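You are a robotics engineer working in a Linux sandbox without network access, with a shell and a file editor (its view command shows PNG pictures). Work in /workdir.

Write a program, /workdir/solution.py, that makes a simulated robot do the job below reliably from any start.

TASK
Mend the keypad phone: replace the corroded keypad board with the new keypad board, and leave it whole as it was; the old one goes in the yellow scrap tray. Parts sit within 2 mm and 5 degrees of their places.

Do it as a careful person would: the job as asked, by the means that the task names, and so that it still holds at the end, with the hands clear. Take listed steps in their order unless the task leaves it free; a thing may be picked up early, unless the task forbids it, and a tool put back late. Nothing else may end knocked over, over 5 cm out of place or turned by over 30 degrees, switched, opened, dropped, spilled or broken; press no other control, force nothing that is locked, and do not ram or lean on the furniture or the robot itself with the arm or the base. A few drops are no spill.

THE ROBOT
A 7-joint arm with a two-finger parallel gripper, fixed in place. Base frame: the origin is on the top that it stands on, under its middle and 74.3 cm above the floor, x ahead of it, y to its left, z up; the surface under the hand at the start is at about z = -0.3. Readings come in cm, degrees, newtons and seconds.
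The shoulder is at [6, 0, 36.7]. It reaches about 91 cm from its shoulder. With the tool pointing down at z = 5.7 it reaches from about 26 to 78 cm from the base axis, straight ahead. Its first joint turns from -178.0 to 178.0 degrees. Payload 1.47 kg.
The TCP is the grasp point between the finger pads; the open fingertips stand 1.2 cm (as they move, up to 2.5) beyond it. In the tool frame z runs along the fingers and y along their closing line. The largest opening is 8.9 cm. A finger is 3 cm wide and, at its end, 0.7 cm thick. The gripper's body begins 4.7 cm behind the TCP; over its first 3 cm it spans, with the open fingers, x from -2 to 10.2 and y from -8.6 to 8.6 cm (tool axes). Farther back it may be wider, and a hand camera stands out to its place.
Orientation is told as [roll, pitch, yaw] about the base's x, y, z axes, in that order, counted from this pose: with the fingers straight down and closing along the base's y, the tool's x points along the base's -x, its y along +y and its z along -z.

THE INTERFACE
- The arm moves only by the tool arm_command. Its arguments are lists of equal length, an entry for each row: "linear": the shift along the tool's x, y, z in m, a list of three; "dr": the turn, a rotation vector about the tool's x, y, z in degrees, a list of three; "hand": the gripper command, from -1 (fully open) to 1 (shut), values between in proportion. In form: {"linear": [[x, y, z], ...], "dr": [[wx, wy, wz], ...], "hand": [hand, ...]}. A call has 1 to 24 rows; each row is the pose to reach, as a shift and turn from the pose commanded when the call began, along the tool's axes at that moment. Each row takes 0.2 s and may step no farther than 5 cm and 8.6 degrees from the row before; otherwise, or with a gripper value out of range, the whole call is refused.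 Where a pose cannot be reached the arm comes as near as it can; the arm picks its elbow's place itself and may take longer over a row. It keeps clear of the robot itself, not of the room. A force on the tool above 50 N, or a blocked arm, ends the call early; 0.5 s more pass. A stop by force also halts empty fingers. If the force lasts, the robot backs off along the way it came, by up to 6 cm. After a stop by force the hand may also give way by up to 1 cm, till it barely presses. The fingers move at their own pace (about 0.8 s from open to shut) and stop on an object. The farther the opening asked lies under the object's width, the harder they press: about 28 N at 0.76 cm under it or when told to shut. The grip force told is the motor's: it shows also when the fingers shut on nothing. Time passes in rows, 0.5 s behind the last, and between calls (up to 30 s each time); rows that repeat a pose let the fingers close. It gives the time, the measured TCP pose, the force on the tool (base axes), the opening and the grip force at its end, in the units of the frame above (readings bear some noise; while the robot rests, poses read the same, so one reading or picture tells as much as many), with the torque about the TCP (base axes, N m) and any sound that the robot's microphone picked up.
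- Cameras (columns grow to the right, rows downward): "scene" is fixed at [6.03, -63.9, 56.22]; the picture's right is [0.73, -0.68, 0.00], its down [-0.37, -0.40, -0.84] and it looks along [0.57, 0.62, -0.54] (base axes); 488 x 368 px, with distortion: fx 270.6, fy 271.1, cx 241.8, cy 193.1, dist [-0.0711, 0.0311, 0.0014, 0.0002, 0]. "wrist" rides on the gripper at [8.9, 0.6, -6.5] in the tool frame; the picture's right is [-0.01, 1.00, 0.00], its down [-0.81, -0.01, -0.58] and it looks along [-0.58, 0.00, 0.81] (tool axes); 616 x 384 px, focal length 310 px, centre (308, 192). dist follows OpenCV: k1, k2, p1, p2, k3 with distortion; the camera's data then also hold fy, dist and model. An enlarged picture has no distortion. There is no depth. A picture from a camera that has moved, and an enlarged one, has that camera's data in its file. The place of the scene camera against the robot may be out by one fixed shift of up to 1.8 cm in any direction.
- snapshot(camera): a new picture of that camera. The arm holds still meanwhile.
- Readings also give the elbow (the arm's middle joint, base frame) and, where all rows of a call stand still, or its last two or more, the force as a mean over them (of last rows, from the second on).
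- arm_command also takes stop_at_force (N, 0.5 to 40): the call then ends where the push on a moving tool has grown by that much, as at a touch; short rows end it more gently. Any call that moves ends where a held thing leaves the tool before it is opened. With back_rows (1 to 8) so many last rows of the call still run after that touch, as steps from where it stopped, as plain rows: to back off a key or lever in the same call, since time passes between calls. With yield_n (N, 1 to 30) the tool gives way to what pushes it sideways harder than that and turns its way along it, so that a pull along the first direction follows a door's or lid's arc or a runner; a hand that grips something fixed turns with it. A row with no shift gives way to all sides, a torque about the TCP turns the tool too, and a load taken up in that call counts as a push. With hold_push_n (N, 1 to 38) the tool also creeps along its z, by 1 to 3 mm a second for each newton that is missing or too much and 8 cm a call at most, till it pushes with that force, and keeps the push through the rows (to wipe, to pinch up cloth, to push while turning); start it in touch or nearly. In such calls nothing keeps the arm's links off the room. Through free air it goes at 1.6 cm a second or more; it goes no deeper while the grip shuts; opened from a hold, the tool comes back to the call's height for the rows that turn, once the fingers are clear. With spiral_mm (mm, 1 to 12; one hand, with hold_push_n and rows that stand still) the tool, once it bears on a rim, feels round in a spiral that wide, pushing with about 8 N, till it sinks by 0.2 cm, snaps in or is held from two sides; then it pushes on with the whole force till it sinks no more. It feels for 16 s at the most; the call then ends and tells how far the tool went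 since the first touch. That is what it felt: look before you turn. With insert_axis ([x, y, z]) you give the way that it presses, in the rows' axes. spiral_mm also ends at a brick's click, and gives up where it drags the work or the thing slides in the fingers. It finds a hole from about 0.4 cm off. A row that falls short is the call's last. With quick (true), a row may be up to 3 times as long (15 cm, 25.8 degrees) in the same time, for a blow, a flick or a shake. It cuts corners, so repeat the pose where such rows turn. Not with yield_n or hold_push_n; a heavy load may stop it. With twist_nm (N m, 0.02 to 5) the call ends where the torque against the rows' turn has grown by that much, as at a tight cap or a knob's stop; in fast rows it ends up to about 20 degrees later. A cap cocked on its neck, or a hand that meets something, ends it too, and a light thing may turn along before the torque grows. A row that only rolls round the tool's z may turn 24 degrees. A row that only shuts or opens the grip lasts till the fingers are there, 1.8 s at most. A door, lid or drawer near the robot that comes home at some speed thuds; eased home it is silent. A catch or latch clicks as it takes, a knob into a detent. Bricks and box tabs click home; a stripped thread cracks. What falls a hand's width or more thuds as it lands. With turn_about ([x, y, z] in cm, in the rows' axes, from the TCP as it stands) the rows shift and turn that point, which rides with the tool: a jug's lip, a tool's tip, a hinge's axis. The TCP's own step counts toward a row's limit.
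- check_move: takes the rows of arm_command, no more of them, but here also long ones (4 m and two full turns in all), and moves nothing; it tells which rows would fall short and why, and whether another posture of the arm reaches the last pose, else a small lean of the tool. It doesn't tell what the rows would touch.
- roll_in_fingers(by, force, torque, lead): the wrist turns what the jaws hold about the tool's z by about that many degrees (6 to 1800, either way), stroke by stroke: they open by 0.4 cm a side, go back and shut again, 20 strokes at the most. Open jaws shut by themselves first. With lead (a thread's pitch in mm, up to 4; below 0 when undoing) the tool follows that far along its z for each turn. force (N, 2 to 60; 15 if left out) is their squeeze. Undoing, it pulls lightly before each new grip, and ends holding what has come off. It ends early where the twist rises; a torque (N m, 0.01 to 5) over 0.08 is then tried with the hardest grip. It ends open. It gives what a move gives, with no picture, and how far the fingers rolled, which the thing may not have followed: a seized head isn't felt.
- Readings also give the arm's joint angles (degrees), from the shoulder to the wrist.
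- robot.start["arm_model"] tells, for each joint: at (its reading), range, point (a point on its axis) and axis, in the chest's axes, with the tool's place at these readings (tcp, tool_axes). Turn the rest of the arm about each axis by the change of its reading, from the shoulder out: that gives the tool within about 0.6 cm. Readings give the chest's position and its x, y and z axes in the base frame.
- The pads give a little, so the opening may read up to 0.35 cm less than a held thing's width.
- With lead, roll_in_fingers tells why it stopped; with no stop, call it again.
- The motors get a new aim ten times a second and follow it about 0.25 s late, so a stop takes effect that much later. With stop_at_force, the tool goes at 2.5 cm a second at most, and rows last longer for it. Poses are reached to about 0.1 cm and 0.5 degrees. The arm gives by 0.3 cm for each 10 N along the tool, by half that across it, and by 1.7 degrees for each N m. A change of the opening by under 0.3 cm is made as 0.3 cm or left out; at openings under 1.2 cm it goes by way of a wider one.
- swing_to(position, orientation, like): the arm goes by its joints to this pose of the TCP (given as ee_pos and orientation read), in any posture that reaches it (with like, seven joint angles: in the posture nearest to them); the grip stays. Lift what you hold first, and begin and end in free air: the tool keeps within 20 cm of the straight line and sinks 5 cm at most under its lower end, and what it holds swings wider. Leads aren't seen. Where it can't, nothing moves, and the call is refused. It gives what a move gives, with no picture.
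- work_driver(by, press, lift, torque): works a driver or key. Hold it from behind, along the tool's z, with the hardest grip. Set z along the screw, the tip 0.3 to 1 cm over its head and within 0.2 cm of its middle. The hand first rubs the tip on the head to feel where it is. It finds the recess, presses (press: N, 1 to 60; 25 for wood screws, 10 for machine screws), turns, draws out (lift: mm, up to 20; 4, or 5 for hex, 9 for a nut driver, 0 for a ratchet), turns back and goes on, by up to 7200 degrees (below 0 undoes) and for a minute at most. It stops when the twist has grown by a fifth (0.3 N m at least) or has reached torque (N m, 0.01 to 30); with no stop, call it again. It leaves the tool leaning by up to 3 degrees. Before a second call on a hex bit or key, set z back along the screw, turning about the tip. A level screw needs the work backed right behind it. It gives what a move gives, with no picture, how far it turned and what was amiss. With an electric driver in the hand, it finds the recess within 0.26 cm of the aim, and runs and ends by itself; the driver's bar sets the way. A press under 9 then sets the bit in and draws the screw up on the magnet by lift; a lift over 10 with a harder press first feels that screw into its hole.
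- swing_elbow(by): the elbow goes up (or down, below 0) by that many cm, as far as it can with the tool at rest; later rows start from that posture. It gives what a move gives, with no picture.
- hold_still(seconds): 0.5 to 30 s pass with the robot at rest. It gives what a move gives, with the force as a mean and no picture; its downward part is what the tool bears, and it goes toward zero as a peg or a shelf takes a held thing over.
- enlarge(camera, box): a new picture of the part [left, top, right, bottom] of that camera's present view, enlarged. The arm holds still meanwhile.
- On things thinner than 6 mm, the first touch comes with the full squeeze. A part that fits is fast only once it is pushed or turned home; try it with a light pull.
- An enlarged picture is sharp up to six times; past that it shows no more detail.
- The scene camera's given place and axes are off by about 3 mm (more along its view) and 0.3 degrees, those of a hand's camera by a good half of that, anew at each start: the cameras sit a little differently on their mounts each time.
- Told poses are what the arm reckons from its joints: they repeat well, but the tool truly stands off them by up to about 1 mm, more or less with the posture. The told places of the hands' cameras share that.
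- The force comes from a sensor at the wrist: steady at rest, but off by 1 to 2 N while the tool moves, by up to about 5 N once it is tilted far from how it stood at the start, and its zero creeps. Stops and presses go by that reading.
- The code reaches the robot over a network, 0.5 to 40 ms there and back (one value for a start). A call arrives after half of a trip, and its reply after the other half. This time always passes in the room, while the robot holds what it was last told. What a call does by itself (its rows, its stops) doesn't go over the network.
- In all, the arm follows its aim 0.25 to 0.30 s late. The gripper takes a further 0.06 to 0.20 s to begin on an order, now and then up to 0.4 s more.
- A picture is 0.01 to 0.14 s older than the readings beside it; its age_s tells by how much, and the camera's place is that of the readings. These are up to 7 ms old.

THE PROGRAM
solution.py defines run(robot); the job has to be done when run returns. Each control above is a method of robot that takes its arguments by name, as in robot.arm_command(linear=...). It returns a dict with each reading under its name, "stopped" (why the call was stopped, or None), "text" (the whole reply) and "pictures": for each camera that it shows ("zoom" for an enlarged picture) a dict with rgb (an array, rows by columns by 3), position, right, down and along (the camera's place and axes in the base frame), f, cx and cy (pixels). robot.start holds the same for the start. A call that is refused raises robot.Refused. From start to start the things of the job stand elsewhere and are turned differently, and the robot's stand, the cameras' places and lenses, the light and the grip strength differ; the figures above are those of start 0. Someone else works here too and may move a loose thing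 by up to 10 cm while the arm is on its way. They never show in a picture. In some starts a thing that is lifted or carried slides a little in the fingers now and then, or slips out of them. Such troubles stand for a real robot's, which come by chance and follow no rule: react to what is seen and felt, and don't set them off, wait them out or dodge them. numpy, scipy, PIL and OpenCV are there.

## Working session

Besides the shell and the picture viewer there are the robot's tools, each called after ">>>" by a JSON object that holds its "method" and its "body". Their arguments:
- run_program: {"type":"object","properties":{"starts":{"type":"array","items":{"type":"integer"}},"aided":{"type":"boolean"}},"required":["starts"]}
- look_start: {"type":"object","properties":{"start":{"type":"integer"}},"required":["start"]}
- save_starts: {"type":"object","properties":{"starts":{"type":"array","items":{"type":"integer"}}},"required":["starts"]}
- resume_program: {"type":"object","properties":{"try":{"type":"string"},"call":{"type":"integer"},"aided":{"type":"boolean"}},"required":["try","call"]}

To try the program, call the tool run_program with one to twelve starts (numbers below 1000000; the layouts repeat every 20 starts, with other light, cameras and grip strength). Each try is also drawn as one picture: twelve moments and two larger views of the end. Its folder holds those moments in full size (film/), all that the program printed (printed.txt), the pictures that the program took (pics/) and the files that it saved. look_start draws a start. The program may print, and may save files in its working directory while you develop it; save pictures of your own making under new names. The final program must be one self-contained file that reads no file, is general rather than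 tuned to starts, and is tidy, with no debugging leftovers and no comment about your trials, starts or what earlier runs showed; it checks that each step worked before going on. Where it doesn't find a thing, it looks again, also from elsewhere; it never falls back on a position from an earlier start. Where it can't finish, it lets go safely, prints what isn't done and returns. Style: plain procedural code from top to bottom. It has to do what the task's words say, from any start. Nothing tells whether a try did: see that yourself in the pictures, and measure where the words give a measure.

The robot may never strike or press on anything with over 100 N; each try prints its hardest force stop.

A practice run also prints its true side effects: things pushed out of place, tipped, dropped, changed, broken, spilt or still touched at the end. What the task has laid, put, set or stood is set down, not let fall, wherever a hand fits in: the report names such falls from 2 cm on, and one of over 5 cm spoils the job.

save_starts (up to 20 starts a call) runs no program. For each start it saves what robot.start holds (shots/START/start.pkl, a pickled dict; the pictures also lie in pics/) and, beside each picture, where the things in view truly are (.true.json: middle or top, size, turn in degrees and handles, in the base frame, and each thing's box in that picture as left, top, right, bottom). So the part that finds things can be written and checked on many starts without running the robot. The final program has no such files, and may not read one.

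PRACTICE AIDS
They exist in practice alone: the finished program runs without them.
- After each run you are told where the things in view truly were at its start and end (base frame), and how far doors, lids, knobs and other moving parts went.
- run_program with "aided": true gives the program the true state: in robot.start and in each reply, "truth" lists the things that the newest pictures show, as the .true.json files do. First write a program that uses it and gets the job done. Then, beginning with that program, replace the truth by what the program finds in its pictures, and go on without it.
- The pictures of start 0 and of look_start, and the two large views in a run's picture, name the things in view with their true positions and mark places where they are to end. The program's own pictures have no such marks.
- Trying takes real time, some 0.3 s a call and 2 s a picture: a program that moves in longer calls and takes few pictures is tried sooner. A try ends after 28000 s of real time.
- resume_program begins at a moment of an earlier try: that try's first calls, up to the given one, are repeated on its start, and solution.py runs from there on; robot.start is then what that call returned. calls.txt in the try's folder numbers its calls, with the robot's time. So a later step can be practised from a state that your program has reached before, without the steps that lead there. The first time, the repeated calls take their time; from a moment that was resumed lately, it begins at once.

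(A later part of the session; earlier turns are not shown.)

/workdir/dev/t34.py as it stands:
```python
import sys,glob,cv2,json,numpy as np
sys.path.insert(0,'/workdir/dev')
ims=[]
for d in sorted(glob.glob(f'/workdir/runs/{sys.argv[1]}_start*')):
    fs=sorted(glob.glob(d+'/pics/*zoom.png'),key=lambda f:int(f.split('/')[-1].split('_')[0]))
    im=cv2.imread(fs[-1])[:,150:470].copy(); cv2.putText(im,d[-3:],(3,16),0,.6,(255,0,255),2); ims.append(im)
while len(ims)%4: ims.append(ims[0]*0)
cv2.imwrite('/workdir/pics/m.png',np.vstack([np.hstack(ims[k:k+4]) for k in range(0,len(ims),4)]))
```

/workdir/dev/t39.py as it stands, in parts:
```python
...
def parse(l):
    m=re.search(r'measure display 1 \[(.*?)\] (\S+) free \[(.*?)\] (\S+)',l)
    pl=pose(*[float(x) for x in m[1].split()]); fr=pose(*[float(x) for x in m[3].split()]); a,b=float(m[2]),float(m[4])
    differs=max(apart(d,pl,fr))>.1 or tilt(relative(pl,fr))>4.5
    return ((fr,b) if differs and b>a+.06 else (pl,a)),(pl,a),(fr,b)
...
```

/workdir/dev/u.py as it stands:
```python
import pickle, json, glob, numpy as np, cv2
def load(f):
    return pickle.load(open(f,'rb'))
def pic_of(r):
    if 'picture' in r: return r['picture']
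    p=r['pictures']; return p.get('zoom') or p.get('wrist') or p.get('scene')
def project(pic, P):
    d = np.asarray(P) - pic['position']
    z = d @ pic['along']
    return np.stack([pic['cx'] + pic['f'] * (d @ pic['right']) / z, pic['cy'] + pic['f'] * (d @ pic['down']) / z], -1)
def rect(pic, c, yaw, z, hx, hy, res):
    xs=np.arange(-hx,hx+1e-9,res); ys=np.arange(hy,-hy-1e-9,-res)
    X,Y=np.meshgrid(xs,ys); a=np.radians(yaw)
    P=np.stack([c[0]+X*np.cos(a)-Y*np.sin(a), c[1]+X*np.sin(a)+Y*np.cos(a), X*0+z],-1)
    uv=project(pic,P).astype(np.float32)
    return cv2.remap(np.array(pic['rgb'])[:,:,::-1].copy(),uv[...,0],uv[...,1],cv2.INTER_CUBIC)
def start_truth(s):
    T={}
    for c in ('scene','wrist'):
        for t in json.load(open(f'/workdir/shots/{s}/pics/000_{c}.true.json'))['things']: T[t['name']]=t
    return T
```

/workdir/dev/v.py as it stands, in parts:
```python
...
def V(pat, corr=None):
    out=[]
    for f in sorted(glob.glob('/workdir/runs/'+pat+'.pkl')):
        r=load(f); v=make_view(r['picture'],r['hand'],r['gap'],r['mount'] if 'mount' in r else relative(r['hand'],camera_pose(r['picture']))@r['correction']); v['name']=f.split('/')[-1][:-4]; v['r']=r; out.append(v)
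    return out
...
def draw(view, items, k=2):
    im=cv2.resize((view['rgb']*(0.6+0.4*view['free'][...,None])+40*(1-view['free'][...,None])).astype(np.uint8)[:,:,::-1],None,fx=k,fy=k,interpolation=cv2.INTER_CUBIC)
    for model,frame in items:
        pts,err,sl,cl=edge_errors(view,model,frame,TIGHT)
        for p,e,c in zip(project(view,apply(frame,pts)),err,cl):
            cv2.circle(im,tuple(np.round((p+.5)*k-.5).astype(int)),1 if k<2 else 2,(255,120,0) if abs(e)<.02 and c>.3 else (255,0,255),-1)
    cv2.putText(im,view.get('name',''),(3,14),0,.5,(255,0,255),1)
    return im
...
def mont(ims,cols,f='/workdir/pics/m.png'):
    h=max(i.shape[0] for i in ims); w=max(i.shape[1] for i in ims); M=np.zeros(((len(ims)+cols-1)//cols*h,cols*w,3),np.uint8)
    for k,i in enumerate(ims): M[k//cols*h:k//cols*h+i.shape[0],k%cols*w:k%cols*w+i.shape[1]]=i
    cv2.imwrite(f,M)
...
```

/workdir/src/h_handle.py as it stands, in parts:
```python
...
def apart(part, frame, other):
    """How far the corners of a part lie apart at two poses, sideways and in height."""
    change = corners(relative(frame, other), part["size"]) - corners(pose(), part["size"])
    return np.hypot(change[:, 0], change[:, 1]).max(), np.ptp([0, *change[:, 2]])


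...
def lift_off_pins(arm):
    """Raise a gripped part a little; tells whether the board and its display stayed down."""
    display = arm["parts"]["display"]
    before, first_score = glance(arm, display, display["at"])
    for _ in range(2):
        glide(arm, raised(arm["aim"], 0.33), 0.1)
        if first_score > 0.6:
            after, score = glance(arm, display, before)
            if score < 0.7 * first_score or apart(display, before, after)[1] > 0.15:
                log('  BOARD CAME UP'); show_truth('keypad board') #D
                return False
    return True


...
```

```bash
cd /workdir && grep -n -B6 -A6 "\[195|44\]   measure display" runs/052_start315/log.txt | cut -c1-190; ls runs/052_start315 | head -70 | tr '\n' ' '; cat dev/mont.py; cat dev/v.py
```

```text
64-[172|42]    lean 60.0 [12.6, 47.9, 33.0, 119.5, 76.8, -42.2, -47.0]
65-[176|43]   measure dome sheet 1 [-0.018 -0.004 -0.    -0.027] 0.86 free [-0.014 -0.003 -0.019 -0.059  0.189 -0.352] 0.87 bow 0.0
66-[180|43]    top -0.031
67-[183|43]   rehearsed 0 3.658 3.64
68-[192|43]    miss [ 0.008 -0.004  0.016  0.036  0.1    0.038] [23.5, 69.1, 23.1, 122.5, 42.9, -81.5, -10.5]
69-[193|43] grip 0.073 0.011 [51.35, 21.5, 4.19] [-0.6, 59.7, 174.1] F [0.0, -0.5, 0.3] gap 3.67 grip 0.3 []
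70:[195|44]   measure display 1 [ 0.353 -0.244 -0.    -0.383] 0.35 free [ 0.354 -0.266  0.027 -0.416 -0.331  0.448] 0.35 bow 0.0
71-[200|45]   measure dome sheet 1 [-0.008 -0.017  0.    -1.124] 0.62 free [ 0.002 -0.002  0.074 -1.107 -2.048  2.351] 0.67 bow 0.36
72-[200|45]    below 0.18
73-[200|45] up [51.35, 21.49, 5.27] [-0.6, 59.7, 174.1] F [0.1, -0.2, 0.2] gap 3.67 grip 0.3 []
74-[200|45]    TRUE white dome sheet [52.7, 21.4, 3.0] [4.5, 3.7, 0.1] -7.0 0 [2.8, 3.2]
75-[203|46]   measure dome sheet 1 [-0.004 -0.02   0.    -1.115] 0.67 free [ 0.004 -0.012  0.055 -1.052 -2.023  1.461] 0.72 bow 0.36
76-[203|46]    below 0.21
001_x.pkl 002_x.pkl 003_x.pkl 004_x.pkl 005_x.pkl 006_x.pkl 007_x.pkl 008_x.pkl 009_x.pkl 010_x.pkl 011_x.pkl 012_x.pkl 013_x.pkl 014_x.pkl 015_x.pkl 016_x.pkl 017_x.pkl 018_board_insp.pkl 019_board_insp.pkl 020_board_insp.pkl 021_shell_insp.pkl 022_shell_insp.pkl 023_shell_insp.pkl 024_shell_pick.pkl 025_shell_put.pkl 026_shell_insp.pkl 027_shell_insp.pkl 028_shell_insp.pkl 029_keymat_insp.pkl 030_keymat_insp.pkl 031_keymat_insp.pkl 032_keymat_pick.pkl 033_keymat_pick.pkl 034_keymat_pick.pkl 035_keymat_pick.pkl 036_keymat_put.pkl 037_keymat_insp.pkl 038_keymat_insp.pkl 039_keymat_insp.pkl 040_sheet_insp.pkl 041_sheet_insp.pkl 042_sheet_insp.pkl 043_sheet_pick.pkl 044_sheet_pick.pkl 045_sheet_pick.pkl 046_sheet_put.pkl 047_sheet_insp.pkl 048_sheet_insp.pkl 049_sheet_insp.pkl 050_sheet_pick.pkl 051_sheet_put.pkl 052_sheet_insp.pkl 053_sheet_insp.pkl 054_sheet_insp.pkl 055_display_insp.pkl 056_display_insp.pkl 057_display_insp.pkl 058_display_pick.pkl 059_display_put.pkl 060_display_insp.pkl 061_display_insp.pkl 062_display_insp.pkl 063_earpiece_insp.pkl 064_earpiece_insp.pkl 065_earpiece_insp.pkl 066_earpiece_pick.pkl 067_earpiece_put.pkl 068_earpiece_insp.pkl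 069_earpiece_insp.pkl 070_earpiece_insp.pkl import sys,cv2,numpy as np
out,cols=sys.argv[1],int(sys.argv[2]); sc=float(sys.argv[3]); fs=sys.argv[4:]
ims=[cv2.resize(cv2.imread(f),None,fx=sc,fy=sc,interpolation=cv2.INTER_CUBIC if sc>1 else cv2.INTER_AREA) for f in fs]
h=max(i.shape[0] for i in ims); w=max(i.shape[1] for i in ims)
rows=(len(ims)+cols-1)//cols
M=np.zeros((rows*h,cols*w,3),np.uint8)
for k,(i,f) in enumerate(zip(ims,fs)):
    i=i.copy(); cv2.putText(i,f.split('/')[-1][:-4],(3,14),0,0.5,(255,0,255),1)
    M[k//cols*h:k//cols*h+i.shape[0],k%cols*w:k%cols*w+i.shape[1]]=i
cv2.imwrite(out,M)
import sys; sys.path.insert(0,'/workdir/dev')
from u import load, pic_of, glob
for f in sorted(glob.glob('/workdir/src/*.py')): exec(compile(open(f).read(),f,'exec'))
np.set_printoptions(precision=3,suppress=True,linewidth=150)
def V(pat, corr=None):
    out=[]
    for f in sorted(glob.glob('/workdir/runs/'+pat+'.pkl')):
        r=load(f); v=make_view(r['picture'],r['hand'],r['gap'],r['mount'] if 'mount' in r else relative(r['hand'],camera_pose(r['picture']))@r['correction']); v['name']=f.split('/')[-1][:-4]; v['r']=r; out.append(v)
    return out
def P(f): return np.r_[f[:3,3],angles(f)]
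def draw(view, items, k=2):
    im=cv2.resize((view['rgb']*(0.6+0.4*view['free'][...,None])+40*(1-view['free'][...,None])).astype(np.uint8)[:,:,::-1],None,fx=k,fy=k,interpolation=cv2.INTER_CUBIC)
    for model,frame in items:
        pts,err,sl,cl=edge_errors(view,model,frame,TIGHT)
        for p,e,c in zip(project(view,apply(frame,pts)),err,cl):
            cv2.circle(im,tuple(np.round((p+.5)*k-.5).astype(int)),1 if k<2 else 2,(255,120,0) if abs(e)<.02 and c>.3 else (255,0,255),-1)
    cv2.putText(im,view.get('name',''),(3,14),0,.5,(255,0,255),1)
    return im
def grid(view, frame, hx, hy, cell, s=1):
    im,_=plan_view(view,frame,max(hx,hy)*s,cell*s); n=len(im)//2; im=im.astype(np.uint8)[:,:,::-1].copy(); o=im.copy()
    for t in np.arange(-20,20,.5):
        k=int(round(n+t/cell)); col=(255,255,0) if t%1==0 else (255,0,255)
        cv2.line(o,(k,0),(k,2*n),col,1); cv2.line(o,(0,k),(2*n,k),col,1)
    im=cv2.addWeighted(im,.7,o,.3,0); a,b=int(hx/cell),int(hy/cell)
    return im[n-b:n+b,n-a:n+a]
def mont(ims,cols,f='/workdir/pics/m.png'):
    h=max(i.shape[0] for i in ims); w=max(i.shape[1] for i in ims); M=np.zeros(((len(ims)+cols-1)//cols*h,cols*w,3),np.uint8)
    for k,i in enumerate(ims): M[k//cols*h:k//cols*h+i.shape[0],k%cols*w:k%cols*w+i.shape[1]]=i
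    cv2.imwrite(f,M)
def refine(groups, fn, par, fixed=(), iters=10, w0=.12, spread=(1,1,1,.2,.2,10)):
    """groups: list of [views, frame, scale]; fn(**par)->model"""
    names=[k for k in par if k not in fixed]; par=dict(par); p0=dict(par); n=len(names)
    st=[g[1] for g in groups]
    for w in np.r_[np.geomspace(w0,TIGHT,iters),TIGHT,TIGHT]:
        M=fn(**par); dM=[fn(**{**par,k:par[k]+1e-7}) for k in names]; rows=[]
        for gi,(vs,f,s) in enumerate(groups):
            for v in vs:
                pts,err,sl,cl=edge_errors(v,scaled(M,s),f,w)
                allp,sh=seen_edges(scaled(M,s),f,v); sh&=sample(v['free'],project(v,apply(f,allp))[None])[0]>.99
                J=np.zeros((len(err),n+6*len(groups)))
                for j,m in enumerate(dM):
                    if m.shape!=M.shape: continue
                    d=(seen_edges(scaled(m,s),f,v)[0]-allp)[sh]/1e-7
                    J[:,j]=((d@f[:3,:3].T)*sl).sum(1)
                J[:,n+6*gi:n+6*gi+6]=pose_slopes(pts,sl,f); rows.append((J,err,cl))
        sp=np.r_[np.full(n,.3),np.tile(np.r_[spread[:3],np.radians(spread[3:])],len(groups))]
        dr=np.r_[[par[k]-p0[k] for k in names],np.concatenate([offset(a,g[1]) for a,g in zip(st,groups)])]
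        step=robust_step(*map(np.concatenate,zip(*rows)),w,dr,sp)
        for j,k in enumerate(names): par[k]+=step[j]
        for gi,g in enumerate(groups): g[1]=g[1]@nudge(step[n+6*gi:n+6*gi+6])
    print(', '.join(f'{k}={v:.3f}' for k,v in par.items()))
    for vs,f,s in groups:
        print(' pose',P(f))
        for v in vs:
            f2,q=fit([v],scaled(fn(**par),s),f,[1,1,.001,.01,.01,10],.06); print('   ',v['name'],P(relative(f,f2))[[0,1,3]],round(q,2))
    return par
log=lambda *a:None
tag=log
```

```bash
cd /workdir && python - <<'E'
exec(open('/workdir/dev/v.py').read())
vs=V('052_start315/04[45]_*')+V('052_start300/04[45]_*')+V('049_start8/04[45]_*')
mont([draw(v,[],1) for v in vs],2)
E
```

```text
(no output)
```

View /workdir/pics/m.png

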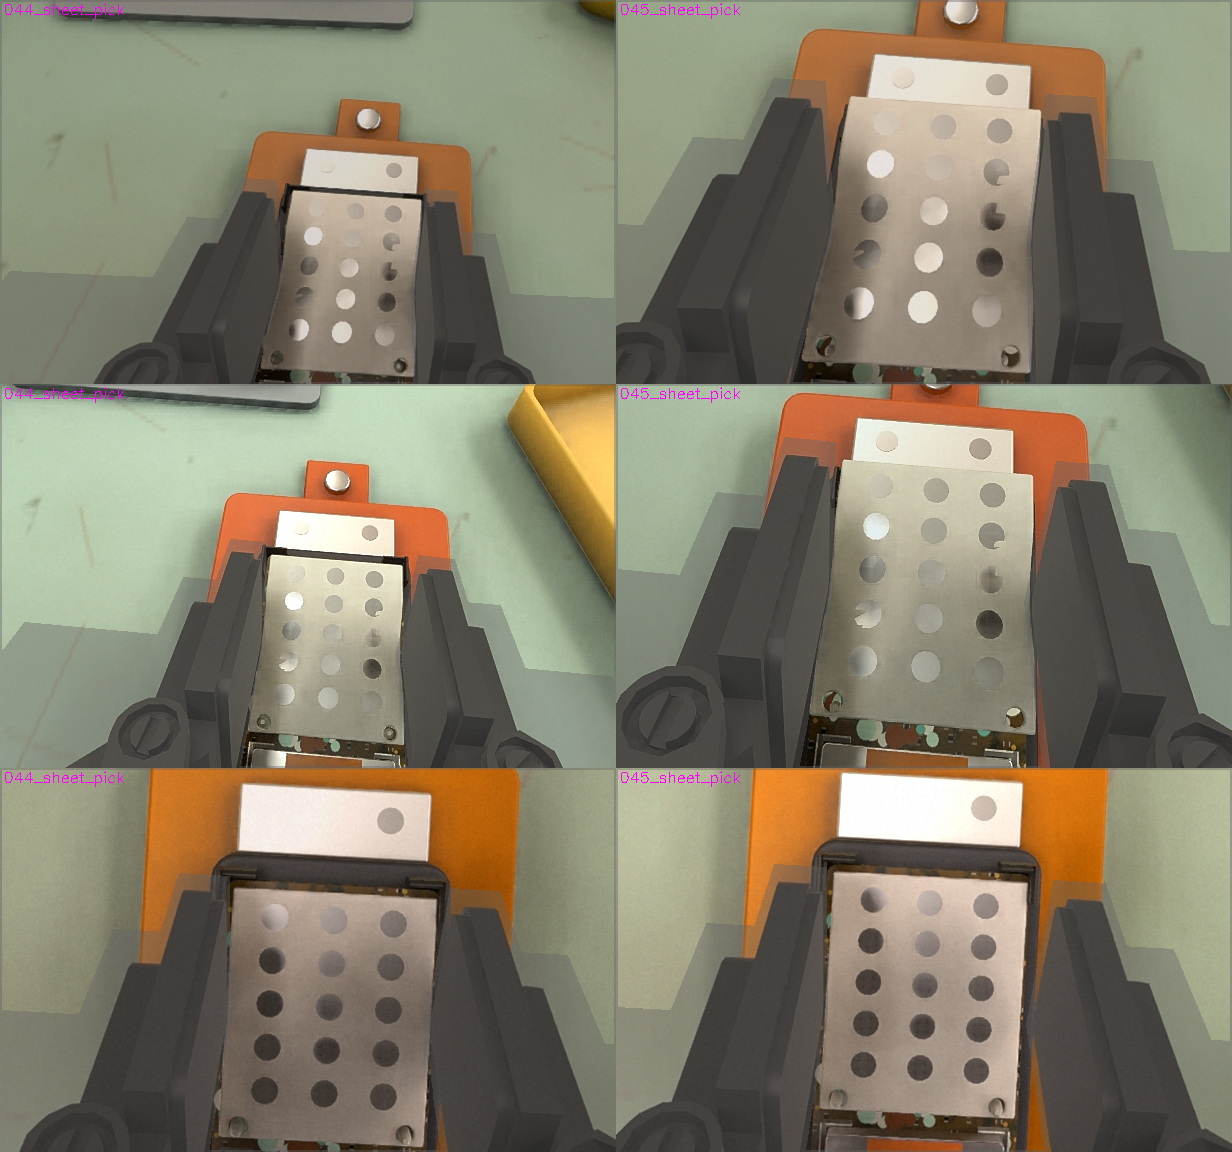

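```bash
cd /workdir && python - <<'E'
p='src/h_handle.py'; s=open(p).read()
a="if score < 0.7 * first_score or apart(display, before, after)[1] > 0.15:"
b="if score < 0.77 * first_score or max(apart(display, before, after)) > 0.15:"
assert a in s; open(p,'w').write(s.replace(a,b))
E
python dev/build.py final && diff solution.py dev/final_v6.py; awk 'length>100' solution.py | wc -l; python -c "import ast;ast.parse(open('solution.py').read())"; cp solution.py dev/final_v7.py; rm -rf dev/src_v7; cp -r src dev/src_v7
```

```text
1168c1168
<             if score < 0.77 * first_score or max(apart(display, before, after)) > 0.15:
---
>             if score < 0.7 * first_score or apart(display, before, after)[1] > 0.15:
0
```

>>> {"method": "run_program", "body": {"starts": [414,714,700,701,704,705,707,708,710,712,716,717]}}

```text
start 414: the program ran to its end; ended at 1199 s after 935 calls; force stops 0; side effects: none; picture: runs/060_start414/film.png
truly, at the start (base frame, cm): new keypad board middle [36.8, 6.7, 0.6], turned -128.0 degrees; rubber keymat middle [43.4, 20.9, 2.1], turned -130.0 degrees; red front shell middle [45.2, 23.1, 1.8], turned -130.0 degrees; yellow scrap tray top [26.1, 12.5, -0.5], turned -135.0 degrees; spare parts mat middle [58.2, 37.0, -0.3], turned -130.0 degrees; keypad phone leaflet middle [68.4, 8.0, 13.5], turned -130.0 degrees; yellow scrap tray middle [26.1, 12.5, 0.2], turned -135.0 degrees; circuit board mat middle [39.6, 4.4, -0.3], turned -128.0 degrees; camera bezel middle [66.9, 47.9, 0.4], turned -130.0 degrees; copper heat plate middle [71.3, 43.8, 0.4], turned -130.0 degrees; vibration motor middle [60.9, 56.4, 0.5], turned -130.0 degrees
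truly, at the end (base frame, cm): new keypad board middle [45.2, 23.1, 1.8], turned -130.0 degrees; rubber keymat middle [43.4, 20.9, 2.1], turned -130.0 degrees; red front shell middle [45.2, 23.1, 1.8], turned -130.0 degrees; corroded keypad board middle [26.3, 12.3, -0.2], turned -135.0 degrees; yellow scrap tray top [26.1, 12.4, -0.5], turned -135.0 degrees; circuit board mat middle [39.6, 4.4, -0.3], turned -128.0 degrees; yellow scrap tray middle [26.1, 12.4, 0.2], turned -135.0 degrees; keypad phone leaflet middle [68.4, 8.0, 13.5], turned -130.0 degrees; spare parts mat middle [58.2, 37.0, -0.3], turned -130.0 degrees; camera bezel middle [66.9, 47.9, 0.4], turned -130.0 degrees; copper heat plate middle [71.3, 43.8, 0.4], turned -130.0 degrees
The phone is mended and the corroded board is in the scrap tray.

start 714: the program ran to its end; ended at 1181 s after 929 calls; force stops 0; side effects: none; picture: runs/060_start714/film.png
truly, at the start (base frame, cm): new keypad board middle [36.8, 6.7, 0.6], turned -128.0 degrees; rubber keymat middle [43.4, 20.9, 2.1], turned -130.0 degrees; red front shell middle [45.2, 23.1, 1.8], turned -130.0 degrees; yellow scrap tray top [26.1, 12.5, -0.5], turned -135.0 degrees; circuit board mat middle [39.6, 4.4, -0.3], turned -128.0 degrees; keypad phone leaflet middle [68.4, 8.0, 13.5], turned -130.0 degrees; yellow scrap tray middle [26.1, 12.5, 0.2], turned -135.0 degrees
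truly, at the end (base frame, cm): rubber keymat middle [43.4, 20.9, 2.1], turned -130.0 degrees; red front shell middle [45.2, 23.1, 1.8], turned -130.0 degrees; corroded keypad board middle [26.0, 12.6, -0.2], turned -135.0 degrees; yellow scrap tray top [26.1, 12.5, -0.5], turned -135.0 degrees; circuit board mat middle [39.6, 4.4, -0.3], turned -128.0 degrees; yellow scrap tray middle [26.1, 12.5, 0.2], turned -135.0 degrees; keypad phone leaflet middle [68.4, 8.0, 13.5], turned -130.0 degrees; spare parts mat middle [58.2, 37.0, -0.3], turned -130.0 degrees; camera bezel middle [66.9, 47.9, 0.4], turned -130.0 degrees; copper heat plate middle [71.3, 43.8, 0.4], turned -130.0 degrees
The phone is mended and the corroded board is in the scrap tray.

start 700: the program ran to its end; ended at 1386 s after 1018 calls; force stops 0; side effects: none; picture: runs/060_start700/film.png
truly, at the start (base frame, cm): new keypad board middle [64.6, 26.2, 1.1], turned -5.0 degrees; rubber keymat middle [48.0, 23.6, 2.5], turned -5.0 degrees; red front shell middle [45.3, 23.8, 2.2], turned -5.0 degrees; yellow scrap tray top [52.1, 10.2, 0.1], turned 15.0 degrees; spare parts mat middle [26.5, 26.6, 0.2], turned -5.0 degrees; keypad phone leaflet middle [47.9, 49.7, 13.8], turned -6.0 degrees; yellow scrap tray middle [52.1, 10.2, 0.8], turned 15.0 degrees; camera bezel middle [12.5, 27.6, 1.0], turned -5.0 degrees; copper heat plate middle [13.4, 33.4, 0.9], turned -5.0 degrees; narrow cover plate middle [8.4, 33.9, 0.9], turned -5.0 degrees; loudspeaker box middle [7.0, 28.1, 1.1], turned -5.0 degrees; small camera module middle [6.6, 23.0, 1.1], turned -5.0 degrees; circuit board mat middle [64.9, 29.5, 0.3], turned -5.0 degrees; small parts mat middle [7.1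, 28.5, 0.3], turned -5.0 degrees; link ribbon middle [8.1, 39.2, 1.1], turned -5.0 degrees
truly, at the end (base frame, cm): rubber keymat middle [48.0, 23.5, 2.5], turned -6.0 degrees; red front shell middle [45.3, 23.8, 2.2], turned -5.0 degrees; corroded keypad board middle [52.2, 10.1, 0.3], turned 15.0 degrees; yellow scrap tray top [52.1, 10.1, 0.1], turned 15.0 degrees; yellow scrap tray middle [52.1, 10.1, 0.8], turned 15.0 degrees; circuit board mat middle [64.9, 29.5, 0.3], turned -5.0 degrees; keypad phone leaflet middle [47.9, 49.7, 13.8], turned -6.0 degrees; spare parts mat middle [26.5, 26.5, 0.2], turned -5.0 degrees; camera bezel middle [12.5, 27.6, 1.0], turned -5.0 degrees; copper heat plate middle [13.4, 33.4, 0.9], turned -5.0 degrees
The phone is mended and the corroded board is in the scrap tray.

start 701: the program ran to its end; ended at 1311 s after 1036 calls; force stops 0; side effects: none; picture: runs/060_start701/film.png
truly, at the start (base frame, cm): new keypad board middle [42.1, 1.3, 1.2], turned -133.0 degrees; rubber keymat middle [50.7, 17.9, 2.7], turned -128.0 degrees; red front shell middle [52.4, 20.2, 2.4], turned -128.0 degrees; yellow scrap tray top [35.1, 20.5, 0.1], turned -151.0 degrees; yellow scrap tray middle [35.1, 20.5, 0.9], turned -151.0 degrees; spare parts mat middle [65.0, 34.5, 0.4], turned -128.0 degrees; circuit board mat middle [44.7, -1.2, 0.4], turned -133.0 degrees; keypad phone leaflet middle [72.6, 2.3, 12.5], turned -129.0 degrees; camera bezel middle [73.4, 45.9, 1.0], turned -128.0 degrees; vibration motor middle [67.4, 53.9, 1.1], turned -128.0 degrees
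truly, at the end (base frame, cm): rubber keymat middle [50.7, 17.9, 2.7], turned -128.0 degrees; red front shell middle [52.4, 20.2, 2.4], turned -128.0 degrees; corroded keypad board middle [35.2, 20.4, 0.4], turned -151.0 degrees; yellow scrap tray top [35.1, 20.5, 0.1], turned -151.0 degrees; yellow scrap tray middle [35.1, 20.5, 0.9], turned -151.0 degrees; circuit board mat middle [44.7, -1.2, 0.4], turned -133.0 degrees; keypad phone leaflet middle [72.6, 2.3, 12.5], turned -129.0 degrees; spare parts mat middle [65.0, 34.5, 0.4], turned -128.0 degrees
The phone is mended and the corroded board is in the scrap tray.

start 704: the program ran to its end; ended at 1648 s after 1210 calls; force stops 0; side effects: none; picture: runs/060_start704/film.png
truly, at the start (base frame, cm): new keypad board middle [68.7, 28.7, 0.9], turned -1.0 degrees; rubber keymat middle [48.3, 24.7, 2.4], turned -1.0 degrees; red front shell middle [45.6, 24.7, 2.1], turned -1.0 degrees; yellow scrap tray top [60.2, 16.4, 0.0], turned 10.0 degrees; spare parts mat middle [26.7, 26.1, 0.2], turned -1.0 degrees; keypad phone leaflet middle [48.0, 52.2, 12.0], turned -1.0 degrees; yellow scrap tray middle [60.2, 16.4, 0.6], turned 10.0 degrees
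truly, at the end (base frame, cm): rubber keymat middle [48.3, 24.7, 2.3], turned -1.0 degrees; red front shell middle [45.6, 24.7, 2.1], turned -1.0 degrees; corroded keypad board middle [60.2, 16.4, 0.2], turned 11.0 degrees; yellow scrap tray top [60.2, 16.4, 0.0], turned 10.0 degrees; yellow scrap tray middle [60.2, 16.4, 0.7], turned 10.0 degrees; circuit board mat middle [68.8, 32.4, 0.2], turned -1.0 degrees; keypad phone leaflet middle [48.0, 52.2, 12.0], turned -1.0 degrees; spare parts mat middle [26.7, 26.1, 0.2], turned -1.0 degrees
The phone is mended and the corroded board is in the scrap tray.

start 705: the program ran to its end; ended at 1370 s after 1088 calls; force stops 0; side effects: none; picture: runs/060_start705/film.png
truly, at the start (base frame, cm): new keypad board middle [36.7, 3.0, 1.2], turned -132.0 degrees; rubber keymat middle [47.5, 17.8, 2.4], turned -134.0 degrees; red front shell middle [49.3, 19.6, 2.1], turned -134.0 degrees; yellow scrap tray top [29.6, 29.8, 0.1], turned -161.0 degrees; yellow scrap tray middle [29.6, 29.8, 0.8], turned -161.0 degrees; circuit board mat middle [39.5, 0.5, 0.4], turned -132.0 degrees
truly, at the end (base frame, cm): rubber keymat middle [47.5, 17.8, 2.4], turned -134.0 degrees; red front shell middle [49.3, 19.6, 2.1], turned -134.0 degrees; corroded keypad board middle [29.6, 29.9, 0.3], turned -161.0 degrees; yellow scrap tray top [29.6, 29.9, 0.1], turned -161.0 degrees; circuit board mat middle [39.5, 0.5, 0.4], turned -132.0 degrees; keypad phone leaflet middle [70.3, 2.1, 13.8], turned -135.0 degrees; yellow scrap tray middle [29.6, 29.9, 0.8], turned -161.0 degrees; spare parts mat middle [63.3, 32.5, 0.4], turned -134.0 degrees; camera bezel middle [72.6, 42.7, 1.0], turned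 -134.0 degrees; copper heat plate middle [77.0, 38.0, 1.0], turned -134.0 degrees
The phone is mended and the corroded board is in the scrap tray.

start 707: the program ran to its end; ended at 1330 s after 1037 calls; force stops 0; side effects: none; picture: runs/060_start707/film.png
truly, at the start (base frame, cm): new keypad board middle [39.9, -6.3, 1.0], turned -127.0 degrees; rubber keymat middle [49.1, 9.8, 2.6], turned -132.0 degrees; red front shell middle [51.0, 11.9, 2.3], turned -132.0 degrees; yellow scrap tray top [34.5, 15.0, 0.0], turned 180.0 degrees; keypad phone leaflet middle [72.0, -6.0, 13.6], turned -131.0 degrees; circuit board mat middle [42.9, -8.5, 0.2], turned -127.0 degrees; yellow scrap tray middle [34.5, 15.0, 0.8], turned 180.0 degrees; spare parts mat middle [64.4, 25.5, 0.2], turned -132.0 degrees
truly, at the end (base frame, cm): rubber keymat middle [49.1, 9.8, 2.6], turned -132.0 degrees; red front shell middle [51.0, 11.9, 2.3], turned -132.0 degrees; corroded keypad board middle [34.5, 14.9, 0.3], turned 180.0 degrees; yellow scrap tray top [34.5, 15.0, 0.0], turned 180.0 degrees; yellow scrap tray middle [34.5, 15.0, 0.8], turned 180.0 degrees; circuit board mat middle [42.9, -8.5, 0.2], turned -127.0 degrees; keypad phone leaflet middle [72.0, -6.0, 13.6], turned -131.0 degrees; spare parts mat middle [64.4, 25.5, 0.2], turned -132.0 degrees
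The phone is mended and the corroded board is in the scrap tray.

start 708: the program ran to its end; ended at 1462 s after 1040 calls; force stops 0; side effects: none; picture: runs/060_start708/film.png
truly, at the start (base frame, cm): new keypad board middle [64.9, 32.1, 1.1], turned 8.0 degrees; rubber keymat middle [47.8, 26.5, 2.5], turned 3.0 degrees; red front shell middle [45.0, 26.4, 2.2], turned 3.0 degrees; yellow scrap tray top [63.7, 10.4, 0.0], turned 19.0 degrees; spare parts mat middle [25.9, 26.5, 0.2], turned 3.0 degrees; keypad phone leaflet middle [43.6, 53.1, 12.4], turned 2.0 degrees; circuit board mat middle [64.4, 35.4, 0.3], turned 8.0 degrees; yellow scrap tray middle [63.7, 10.4, 0.7], turned 19.0 degrees
truly, at the end (base frame, cm): rubber keymat middle [47.8, 26.6, 2.5], turned 3.0 degrees; red front shell middle [45.0, 26.4, 2.2], turned 2.0 degrees; corroded keypad board middle [63.6, 10.2, 0.3], turned 18.0 degrees; yellow scrap tray top [63.7, 10.4, 0.0], turned 19.0 degrees; circuit board mat middle [64.4, 35.4, 0.3], turned 8.0 degrees; keypad phone leaflet middle [43.6, 53.1, 12.4], turned 2.0 degrees; yellow scrap tray middle [63.7, 10.4, 0.7], turned 19.0 degrees; spare parts mat middle [25.9, 26.5, 0.2], turned 3.0 degrees
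The phone is mended and the corroded board is in the scrap tray.

start 710: the program ran to its end; ended at 1520 s after 1230 calls; force stops 1, the hardest at 55 N; side effects: none; picture: runs/060_start710/film.png
truly, at the start (base frame, cm): new keypad board middle [32.6, 2.7, 0.7], turned -127.0 degrees; rubber keymat middle [41.6, 17.4, 1.9], turned -130.0 degrees; red front shell middle [43.2, 19.3, 1.6], turned -130.0 degrees; yellow scrap tray top [20.7, 18.7, -0.4], turned -162.0 degrees; yellow scrap tray middle [20.7, 18.7, 0.3], turned -162.0 degrees; spare parts mat middle [56.1, 33.3, -0.2], turned -130.0 degrees; circuit board mat middle [35.5, 0.5, -0.1], turned -127.0 degrees; keypad phone leaflet middle [63.5, 2.7, 12.1], turned -129.0 degrees; camera bezel middle [64.7, 44.3, 0.6], turned -130.0 degrees; vibration motor middle [58.7, 52.7, 0.7], turned -130.0 degrees
truly, at the end (base frame, cm): rubber keymat middle [41.5, 17.4, 1.9], turned -130.0 degrees; red front shell middle [43.2, 19.3, 1.6], turned -130.0 degrees; corroded keypad board middle [20.6, 18.7, -0.2], turned -163.0 degrees; yellow scrap tray top [20.7, 18.7, -0.4], turned -162.0 degrees; circuit board mat middle [35.5, 0.5, -0.1], turned -127.0 degrees; keypad phone leaflet middle [63.5, 2.7, 12.1], turned -129.0 degrees; yellow scrap tray middle [20.7, 18.7, 0.3], turned -162.0 degrees; spare parts mat middle [56.1, 33.3, -0.2], turned -130.0 degrees
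The phone is mended and the corroded board is in the scrap tray.

start 712: the program ran to its end; ended at 1238 s after 972 calls; force stops 0; side effects: none; picture: runs/060_start712/film.png
truly, at the start (base frame, cm): new keypad board middle [42.3, -1.8, 1.4], turned -137.0 degrees; rubber keymat middle [52.3, 10.8, 2.6], turned -136.0 degrees; red front shell middle [54.1, 12.6, 2.3], turned -136.0 degrees; yellow scrap tray top [28.5, 9.0, 0.2], turned -140.0 degrees; circuit board mat middle [44.7, -4.4, 0.5], turned -137.0 degrees; keypad phone leaflet middle [69.9, -7.9, 12.2], turned -137.0 degrees; yellow scrap tray middle [28.5, 9.0, 0.9], turned -140.0 degrees
truly, at the end (base frame, cm): rubber keymat middle [52.3, 10.8, 2.6], turned -136.0 degrees; red front shell middle [54.1, 12.6, 2.3], turned -136.0 degrees; corroded keypad board middle [28.5, 9.0, 0.5], turned -140.0 degrees; yellow scrap tray top [28.5, 9.1, 0.2], turned -140.0 degrees; circuit board mat middle [44.7, -4.4, 0.5], turned -137.0 degrees; keypad phone leaflet middle [69.9, -7.9, 12.2], turned -137.0 degrees; yellow scrap tray middle [28.5, 9.1, 0.9], turned -140.0 degrees; spare parts mat middle [68.4, 25.2, 0.5], turned -136.0 degrees; camera bezel middle [78.3, 35.4, 1.2], turned -136.0 degrees; copper heat plate middle [82.4, 30.8, 1.1], turned -136.0 degrees
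The phone is mended and the corroded board is in the scrap tray.

start 716: the program ran to its end; ended at 1512 s after 1130 calls; force stops 0; side effects: none; picture: runs/060_start716/film.png
truly, at the start (base frame, cm): new keypad board middle [72.5, -22.7, 0.8], turned -40.0 degrees; rubber keymat middle [60.1, -14.1, 2.2], turned -44.0 degrees; red front shell middle [58.2, -12.3, 1.9], turned -44.0 degrees; yellow scrap tray top [61.2, -33.5, -0.2], turned -42.0 degrees; spare parts mat middle [45.1, 1.5, 0.0], turned -44.0 degrees; yellow scrap tray middle [61.2, -33.5, 0.5], turned -42.0 degrees; camera bezel middle [34.8, 10.8, 0.6], turned -44.0 degrees
truly, at the end (base frame, cm): rubber keymat middle [60.1, -14.1, 2.2], turned -44.0 degrees; red front shell middle [58.2, -12.3, 1.9], turned -44.0 degrees; corroded keypad board middle [61.1, -33.5, 0.0], turned -42.0 degrees; yellow scrap tray top [61.2, -33.5, -0.2], turned -42.0 degrees; circuit board mat middle [74.8, -20.0, 0.0], turned -40.0 degrees; yellow scrap tray middle [61.2, -33.5, 0.5], turned -42.0 degrees; keypad phone leaflet middle [79.5, 4.6, 13.3], turned -45.0 degrees; spare parts mat middle [45.1, 1.5, 0.0], turned -44.0 degrees
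The phone is mended and the corroded board is in the scrap tray.

start 717: the program ran to its end; ended at 1953 s after 1590 calls; force stops 0; side effects: none; picture: runs/060_start717/film.png
truly, at the start (base frame, cm): new keypad board middle [38.5, -0.2, 0.5], turned -133.0 degrees; rubber keymat middle [47.8, 11.9, 1.9], turned -136.0 degrees; red front shell middle [49.7, 13.8, 1.6], turned -136.0 degrees; yellow scrap tray top [31.9, 19.5, -0.6], turned -118.0 degrees; yellow scrap tray middle [31.9, 19.5, 0.1], turned -118.0 degrees; circuit board mat middle [41.0, -2.6, -0.4], turned -133.0 degrees; keypad phone leaflet middle [64.2, -9.7, 12.8], turned -135.0 degrees; spare parts mat middle [64.2, 26.2, -0.4], turned -136.0 degrees
truly, at the end (base frame, cm): rubber keymat middle [47.8, 11.9, 1.9], turned -137.0 degrees; red front shell middle [49.7, 13.8, 1.6], turned -136.0 degrees; corroded keypad board middle [31.9, 19.5, -0.3], turned -118.0 degrees; yellow scrap tray top [31.9, 19.5, -0.6], turned -118.0 degrees; circuit board mat middle [41.0, -2.6, -0.4], turned -133.0 degrees; yellow scrap tray middle [31.9, 19.5, 0.1], turned -118.0 degrees; keypad phone leaflet middle [64.2, -9.7, 12.8], turned -135.0 degrees; spare parts mat middle [64.2, 26.2, -0.4], turned -136.0 degrees; camera bezel middle [74.3, 36.4, 0.3], turned -136.0 degrees; copper heat plate middle [78.7, 31.4, 0.2], turned -136.0 degrees
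The phone is mended and the corroded board is in the scrap tray.
```

```bash
cd /workdir && cat dev/t35.py; python dev/t34.py 060; grep -v -E "^[0-9]+ [0-9.]+ s (arm_command|hold_still|enlarge|snapshot|check_move|swing_to)$" runs/060_start710/calls.txt | head; tail -70 runs/060_start710/calls.txt | tr '\n' ';'; echo; tail -50 runs/060_start712/calls.txt | tr '\n' ';'; ls runs/060_start710/pics | wc -l; ls runs/060_start710/pics | sort -n | tail -20
```

```text
import sys,glob,cv2,json,numpy as np
PH={400:(45.3,23.8,2.2,-6),401:(52.4,20.2,2.4,-128),402:(44.5,12.9,2.3,-138),403:(46.4,21.9,2,-129),404:(45.6,24.7,2.1,-1),405:(49.3,19.6,2.1,-134),406:(40.6,8.3,2.1,-140),407:(51,11.9,2.3,-132),408:(45,26.4,2.2,3),409:(43.2,8.8,2.6,-137),410:(43.2,19.3,1.6,-130),411:(48.5,15.1,2.6,-134)}
def pics(s):
    x,y,z,a=PH[s]; a=np.radians(a); R=np.array([[np.cos(a),np.sin(a)],[-np.sin(a),np.cos(a)]]); out=[]
    for f in sorted(glob.glob(f'/workdir/runs/058_start{s}/pics/*.json'),key=lambda f:int(f.split('/')[-1].split('_')[0])):
        if 'scene' in f: continue
        j=json.load(open(f))
        if 'position' not in j: continue
        d=np.array(j['along'])+np.array(j['right'])*(308-j['cx'])/j['f']+np.array(j['down'])*(192-j['cy'])/j['f']
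        p=np.array(j['position']); q=p+d*(z-p[2])/d[2]
        out.append(dict(f=j['f'],t=R@(q[:2]-[x,y]),h=p[2]-z,png=f[:-4]+'png',zoom='zoom' in f,n=int(f.split('/')[-1].split('_')[0])))
    return out
if __name__=='__main__':
    T=[]
    for s in PH:
        P=pics(s)
        print(s,'overviews',[p['n'] for p in P if not p['zoom'] and 22<p['h']<30])
        e=[p for p in P if p['f']>950 and np.linalg.norm(p['t']-[-4.64,0])<.8 and p['h']>11][-1]
        def white(p):
            im=cv2.imread(p['png'])[130:250,250:370].astype(float).mean(2); return np.percentile(im,4)>.55*np.percentile(im,90) and im.mean()>90
        d=next(p for p in P[::-1] if 550<p['f']<1100 and np.linalg.norm(p['t']-[2.4,0])<1.1 and p['h']>11 and white(p))
        for p in (e,d):
            im=cv2.resize(cv2.imread(p['png'])[:,90:526],(218,192),interpolation=cv2.INTER_AREA); cv2.putText(im,f"{s}/{p['n']}",(3,14),0,.5,(255,0,255),1); T.append(im)
    cv2.imwrite('/workdir/pics/m.png',np.vstack([np.hstack(T[k:k+6]) for k in range(0,24,6)]))
1161 1426.6 s arm_command;1162 1427.6 s hold_still;1163 1427.6 s enlarge;1164 1429.0 s arm_command;1165 1430.0 s hold_still;1166 1430.0 s enlarge;1167 1432.3 s arm_command;1168 1433.4 s arm_command;1169 1434.2 s arm_command;1170 1437.5 s arm_command;1171 1439.8 s arm_command;1172 1442.4 s arm_command;1173 1443.8 s arm_command;1174 1445.0 s arm_command;1175 1448.2 s arm_command;1176 1449.2 s hold_still;1177 1450.2 s arm_command;1178 1451.2 s arm_command;1179 1452.9 s arm_command;1180 1453.9 s hold_still;1181 1453.9 s enlarge;1182 1455.1 s arm_command;1183 1456.1 s hold_still;1184 1456.1 s enlarge;1185 1457.5 s arm_command;1186 1458.5 s hold_still;1187 1458.5 s enlarge;1188 1460.7 s arm_command;1189 1461.8 s arm_command;1190 1462.6 s arm_command;1191 1465.8 s arm_command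;1192 1468.7 s arm_command;1193 1471.2 s arm_command;1194 1472.6 s arm_command;1195 1473.8 s arm_command;1196 1476.9 s arm_command;1197 1477.9 s hold_still;1198 1478.9 s arm_command;1199 1479.8 s arm_command;1200 1481.6 s arm_command;1201 1482.6 s hold_still;1202 1482.6 s enlarge;1203 1483.8 s arm_command;1204 1484.8 s hold_still;1205 1484.8 s enlarge;1206 1486.2 s arm_command;1207 1487.2 s hold_still;1208 1487.2 s enlarge;1209 1489.4 s arm_command;1210 1490.5 s arm_command;1211 1491.3 s arm_command;1212 1494.6 s arm_command;1213 1498.5 s arm_command;1214 1501.1 s arm_command;1215 1502.5 s arm_command;1216 1503.7 s arm_command;1217 1506.8 s arm_command;1218 1507.8 s hold_still;1219 1508.8 s arm_command;1220 1509.8 s arm_command;1221 1511.5 s arm_command;1222 1512.5 s hold_still;1223 1512.5 s enlarge;1224 1513.7 s arm_command;1225 1514.7 s hold_still;1226 1514.7 s enlarge;1227 1516.1 s arm_command;1228 1517.1 s hold_still;1229 1517.1 s enlarge;1230 1519.8 s arm_command;
923 1172.1 s enlarge;924 1173.3 s arm_command;925 1174.3 s hold_still;926 1174.3 s enlarge;927 1175.7 s arm_command;928 1176.7 s hold_still;929 1176.7 s enlarge;930 1178.9 s arm_command;931 1180.2 s arm_command;932 1181.0 s arm_command;933 1184.2 s arm_command;934 1187.0 s arm_command;935 1189.5 s arm_command;936 1190.9 s arm_command;937 1192.1 s arm_command;938 1195.0 s arm_command;939 1196.0 s hold_still;940 1196.9 s arm_command;941 1197.9 s arm_command;942 1199.8 s arm_command;943 1200.9 s hold_still;944 1200.9 s enlarge;945 1202.0 s arm_command;946 1203.1 s hold_still;947 1203.1 s enlarge;948 1204.5 s arm_command;949 1205.5 s hold_still;950 1205.5 s enlarge;951 1207.7 s arm_command;952 1208.8 s arm_command;953 1209.6 s arm_command;954 1212.7 s arm_command;955 1216.2 s arm_command;956 1218.7 s arm_command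;957 1220.0 s arm_command;958 1221.3 s arm_command;959 1224.5 s arm_command;960 1225.5 s hold_still;961 1226.5 s arm_command;962 1227.4 s arm_command;963 1229.2 s arm_command;964 1230.2 s hold_still;965 1230.2 s enlarge;966 1231.4 s arm_command;967 1232.4 s hold_still;968 1232.4 s enlarge;969 1233.9 s arm_command;970 1234.9 s hold_still;971 1235.0 s enlarge;972 1237.6 s arm_command;480
1228_zoom.json
1228_zoom.png
1244_zoom.json
1244_zoom.png
1247_zoom.json
1247_zoom.png
1250_zoom.json
1250_zoom.png
1265_zoom.json
1265_zoom.png
1268_zoom.json
1268_zoom.png
1271_zoom.json
1271_zoom.png
1286_zoom.json
1286_zoom.png
1289_zoom.json
1289_zoom.png
1293_zoom.json
1293_zoom.png
```

View /workdir/pics/m.png

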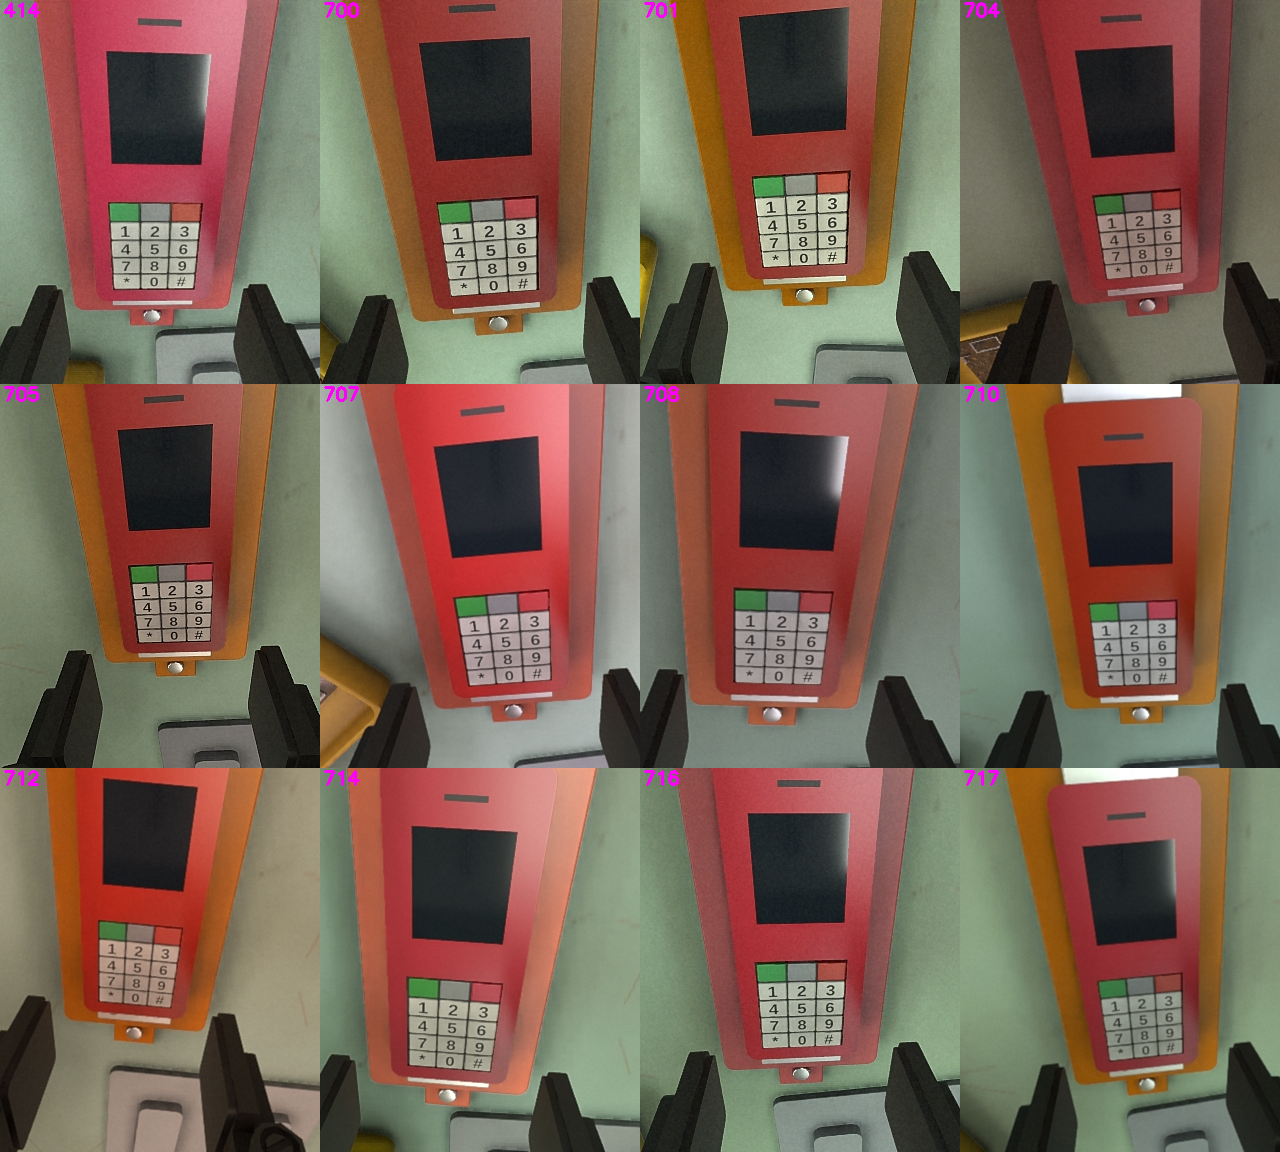

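```bash
cd /workdir && sed -e 's/^PH=.*/PH={414:(45.2,23.1,1.8,-130),714:(45.2,23.1,1.8,-130),700:(45.3,23.8,2.2,-5),701:(52.4,20.2,2.4,-128),704:(45.6,24.7,2.1,-1),705:(49.3,19.6,2.1,-134),707:(51,11.9,2.3,-132),708:(45,26.4,2.2,3),710:(43.2,19.3,1.6,-130),712:(54.1,12.6,2.3,-136),716:(58.2,-12.3,1.9,-44),717:(49.7,13.8,1.6,-136)}/' -e 's/058_start/060_start/' dev/t35.py > dev/t40.py && python dev/t40.py; ls runs/060_start710/pics | grep -v -E "zoom" | sort -n | tr '\n' ' '
```

```text
414 overviews [400, 610]
714 overviews [418, 614]
700 overviews [106, 436, 597]
701 overviews [466, 586, 734]
704 overviews [457, 731, 899]
705 overviews [559, 756]
707 overviews [0, 2, 404, 581, 606]
708 overviews [94, 472, 617, 706]
710 overviews [482, 533, 876]
712 overviews [486, 652]
716 overviews [575, 812]
717 overviews [380, 588, 824, 840, 867, 901, 1025, 1045, 1072, 1106, 1192, 1207, 1235, 1368, 1383, 1411]
000_scene.json 000_scene.png 000_wrist.json 000_wrist.png 002_wrist.json 002_wrist.png 007_wrist.json 007_wrist.png 060_wrist.json 060_wrist.png 065_wrist.json 065_wrist.png 074_wrist.json 074_wrist.png 081_wrist.json 081_wrist.png 085_wrist.json 085_wrist.png 092_wrist.json 092_wrist.png 101_wrist.json 101_wrist.png 112_wrist.json 112_wrist.png 117_wrist.json 117_wrist.png 482_wrist.json 482_wrist.png 533_wrist.json 533_wrist.png 702_wrist.json 702_wrist.png 710_wrist.json 710_wrist.png 718_wrist.json 718_wrist.png 728_wrist.json 728_wrist.png 767_wrist.json 767_wrist.png 777_wrist.json 777_wrist.png 783_wrist.json 783_wrist.png 789_wrist.json 789_wrist.png 876_wrist.json 876_wrist.png 
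```

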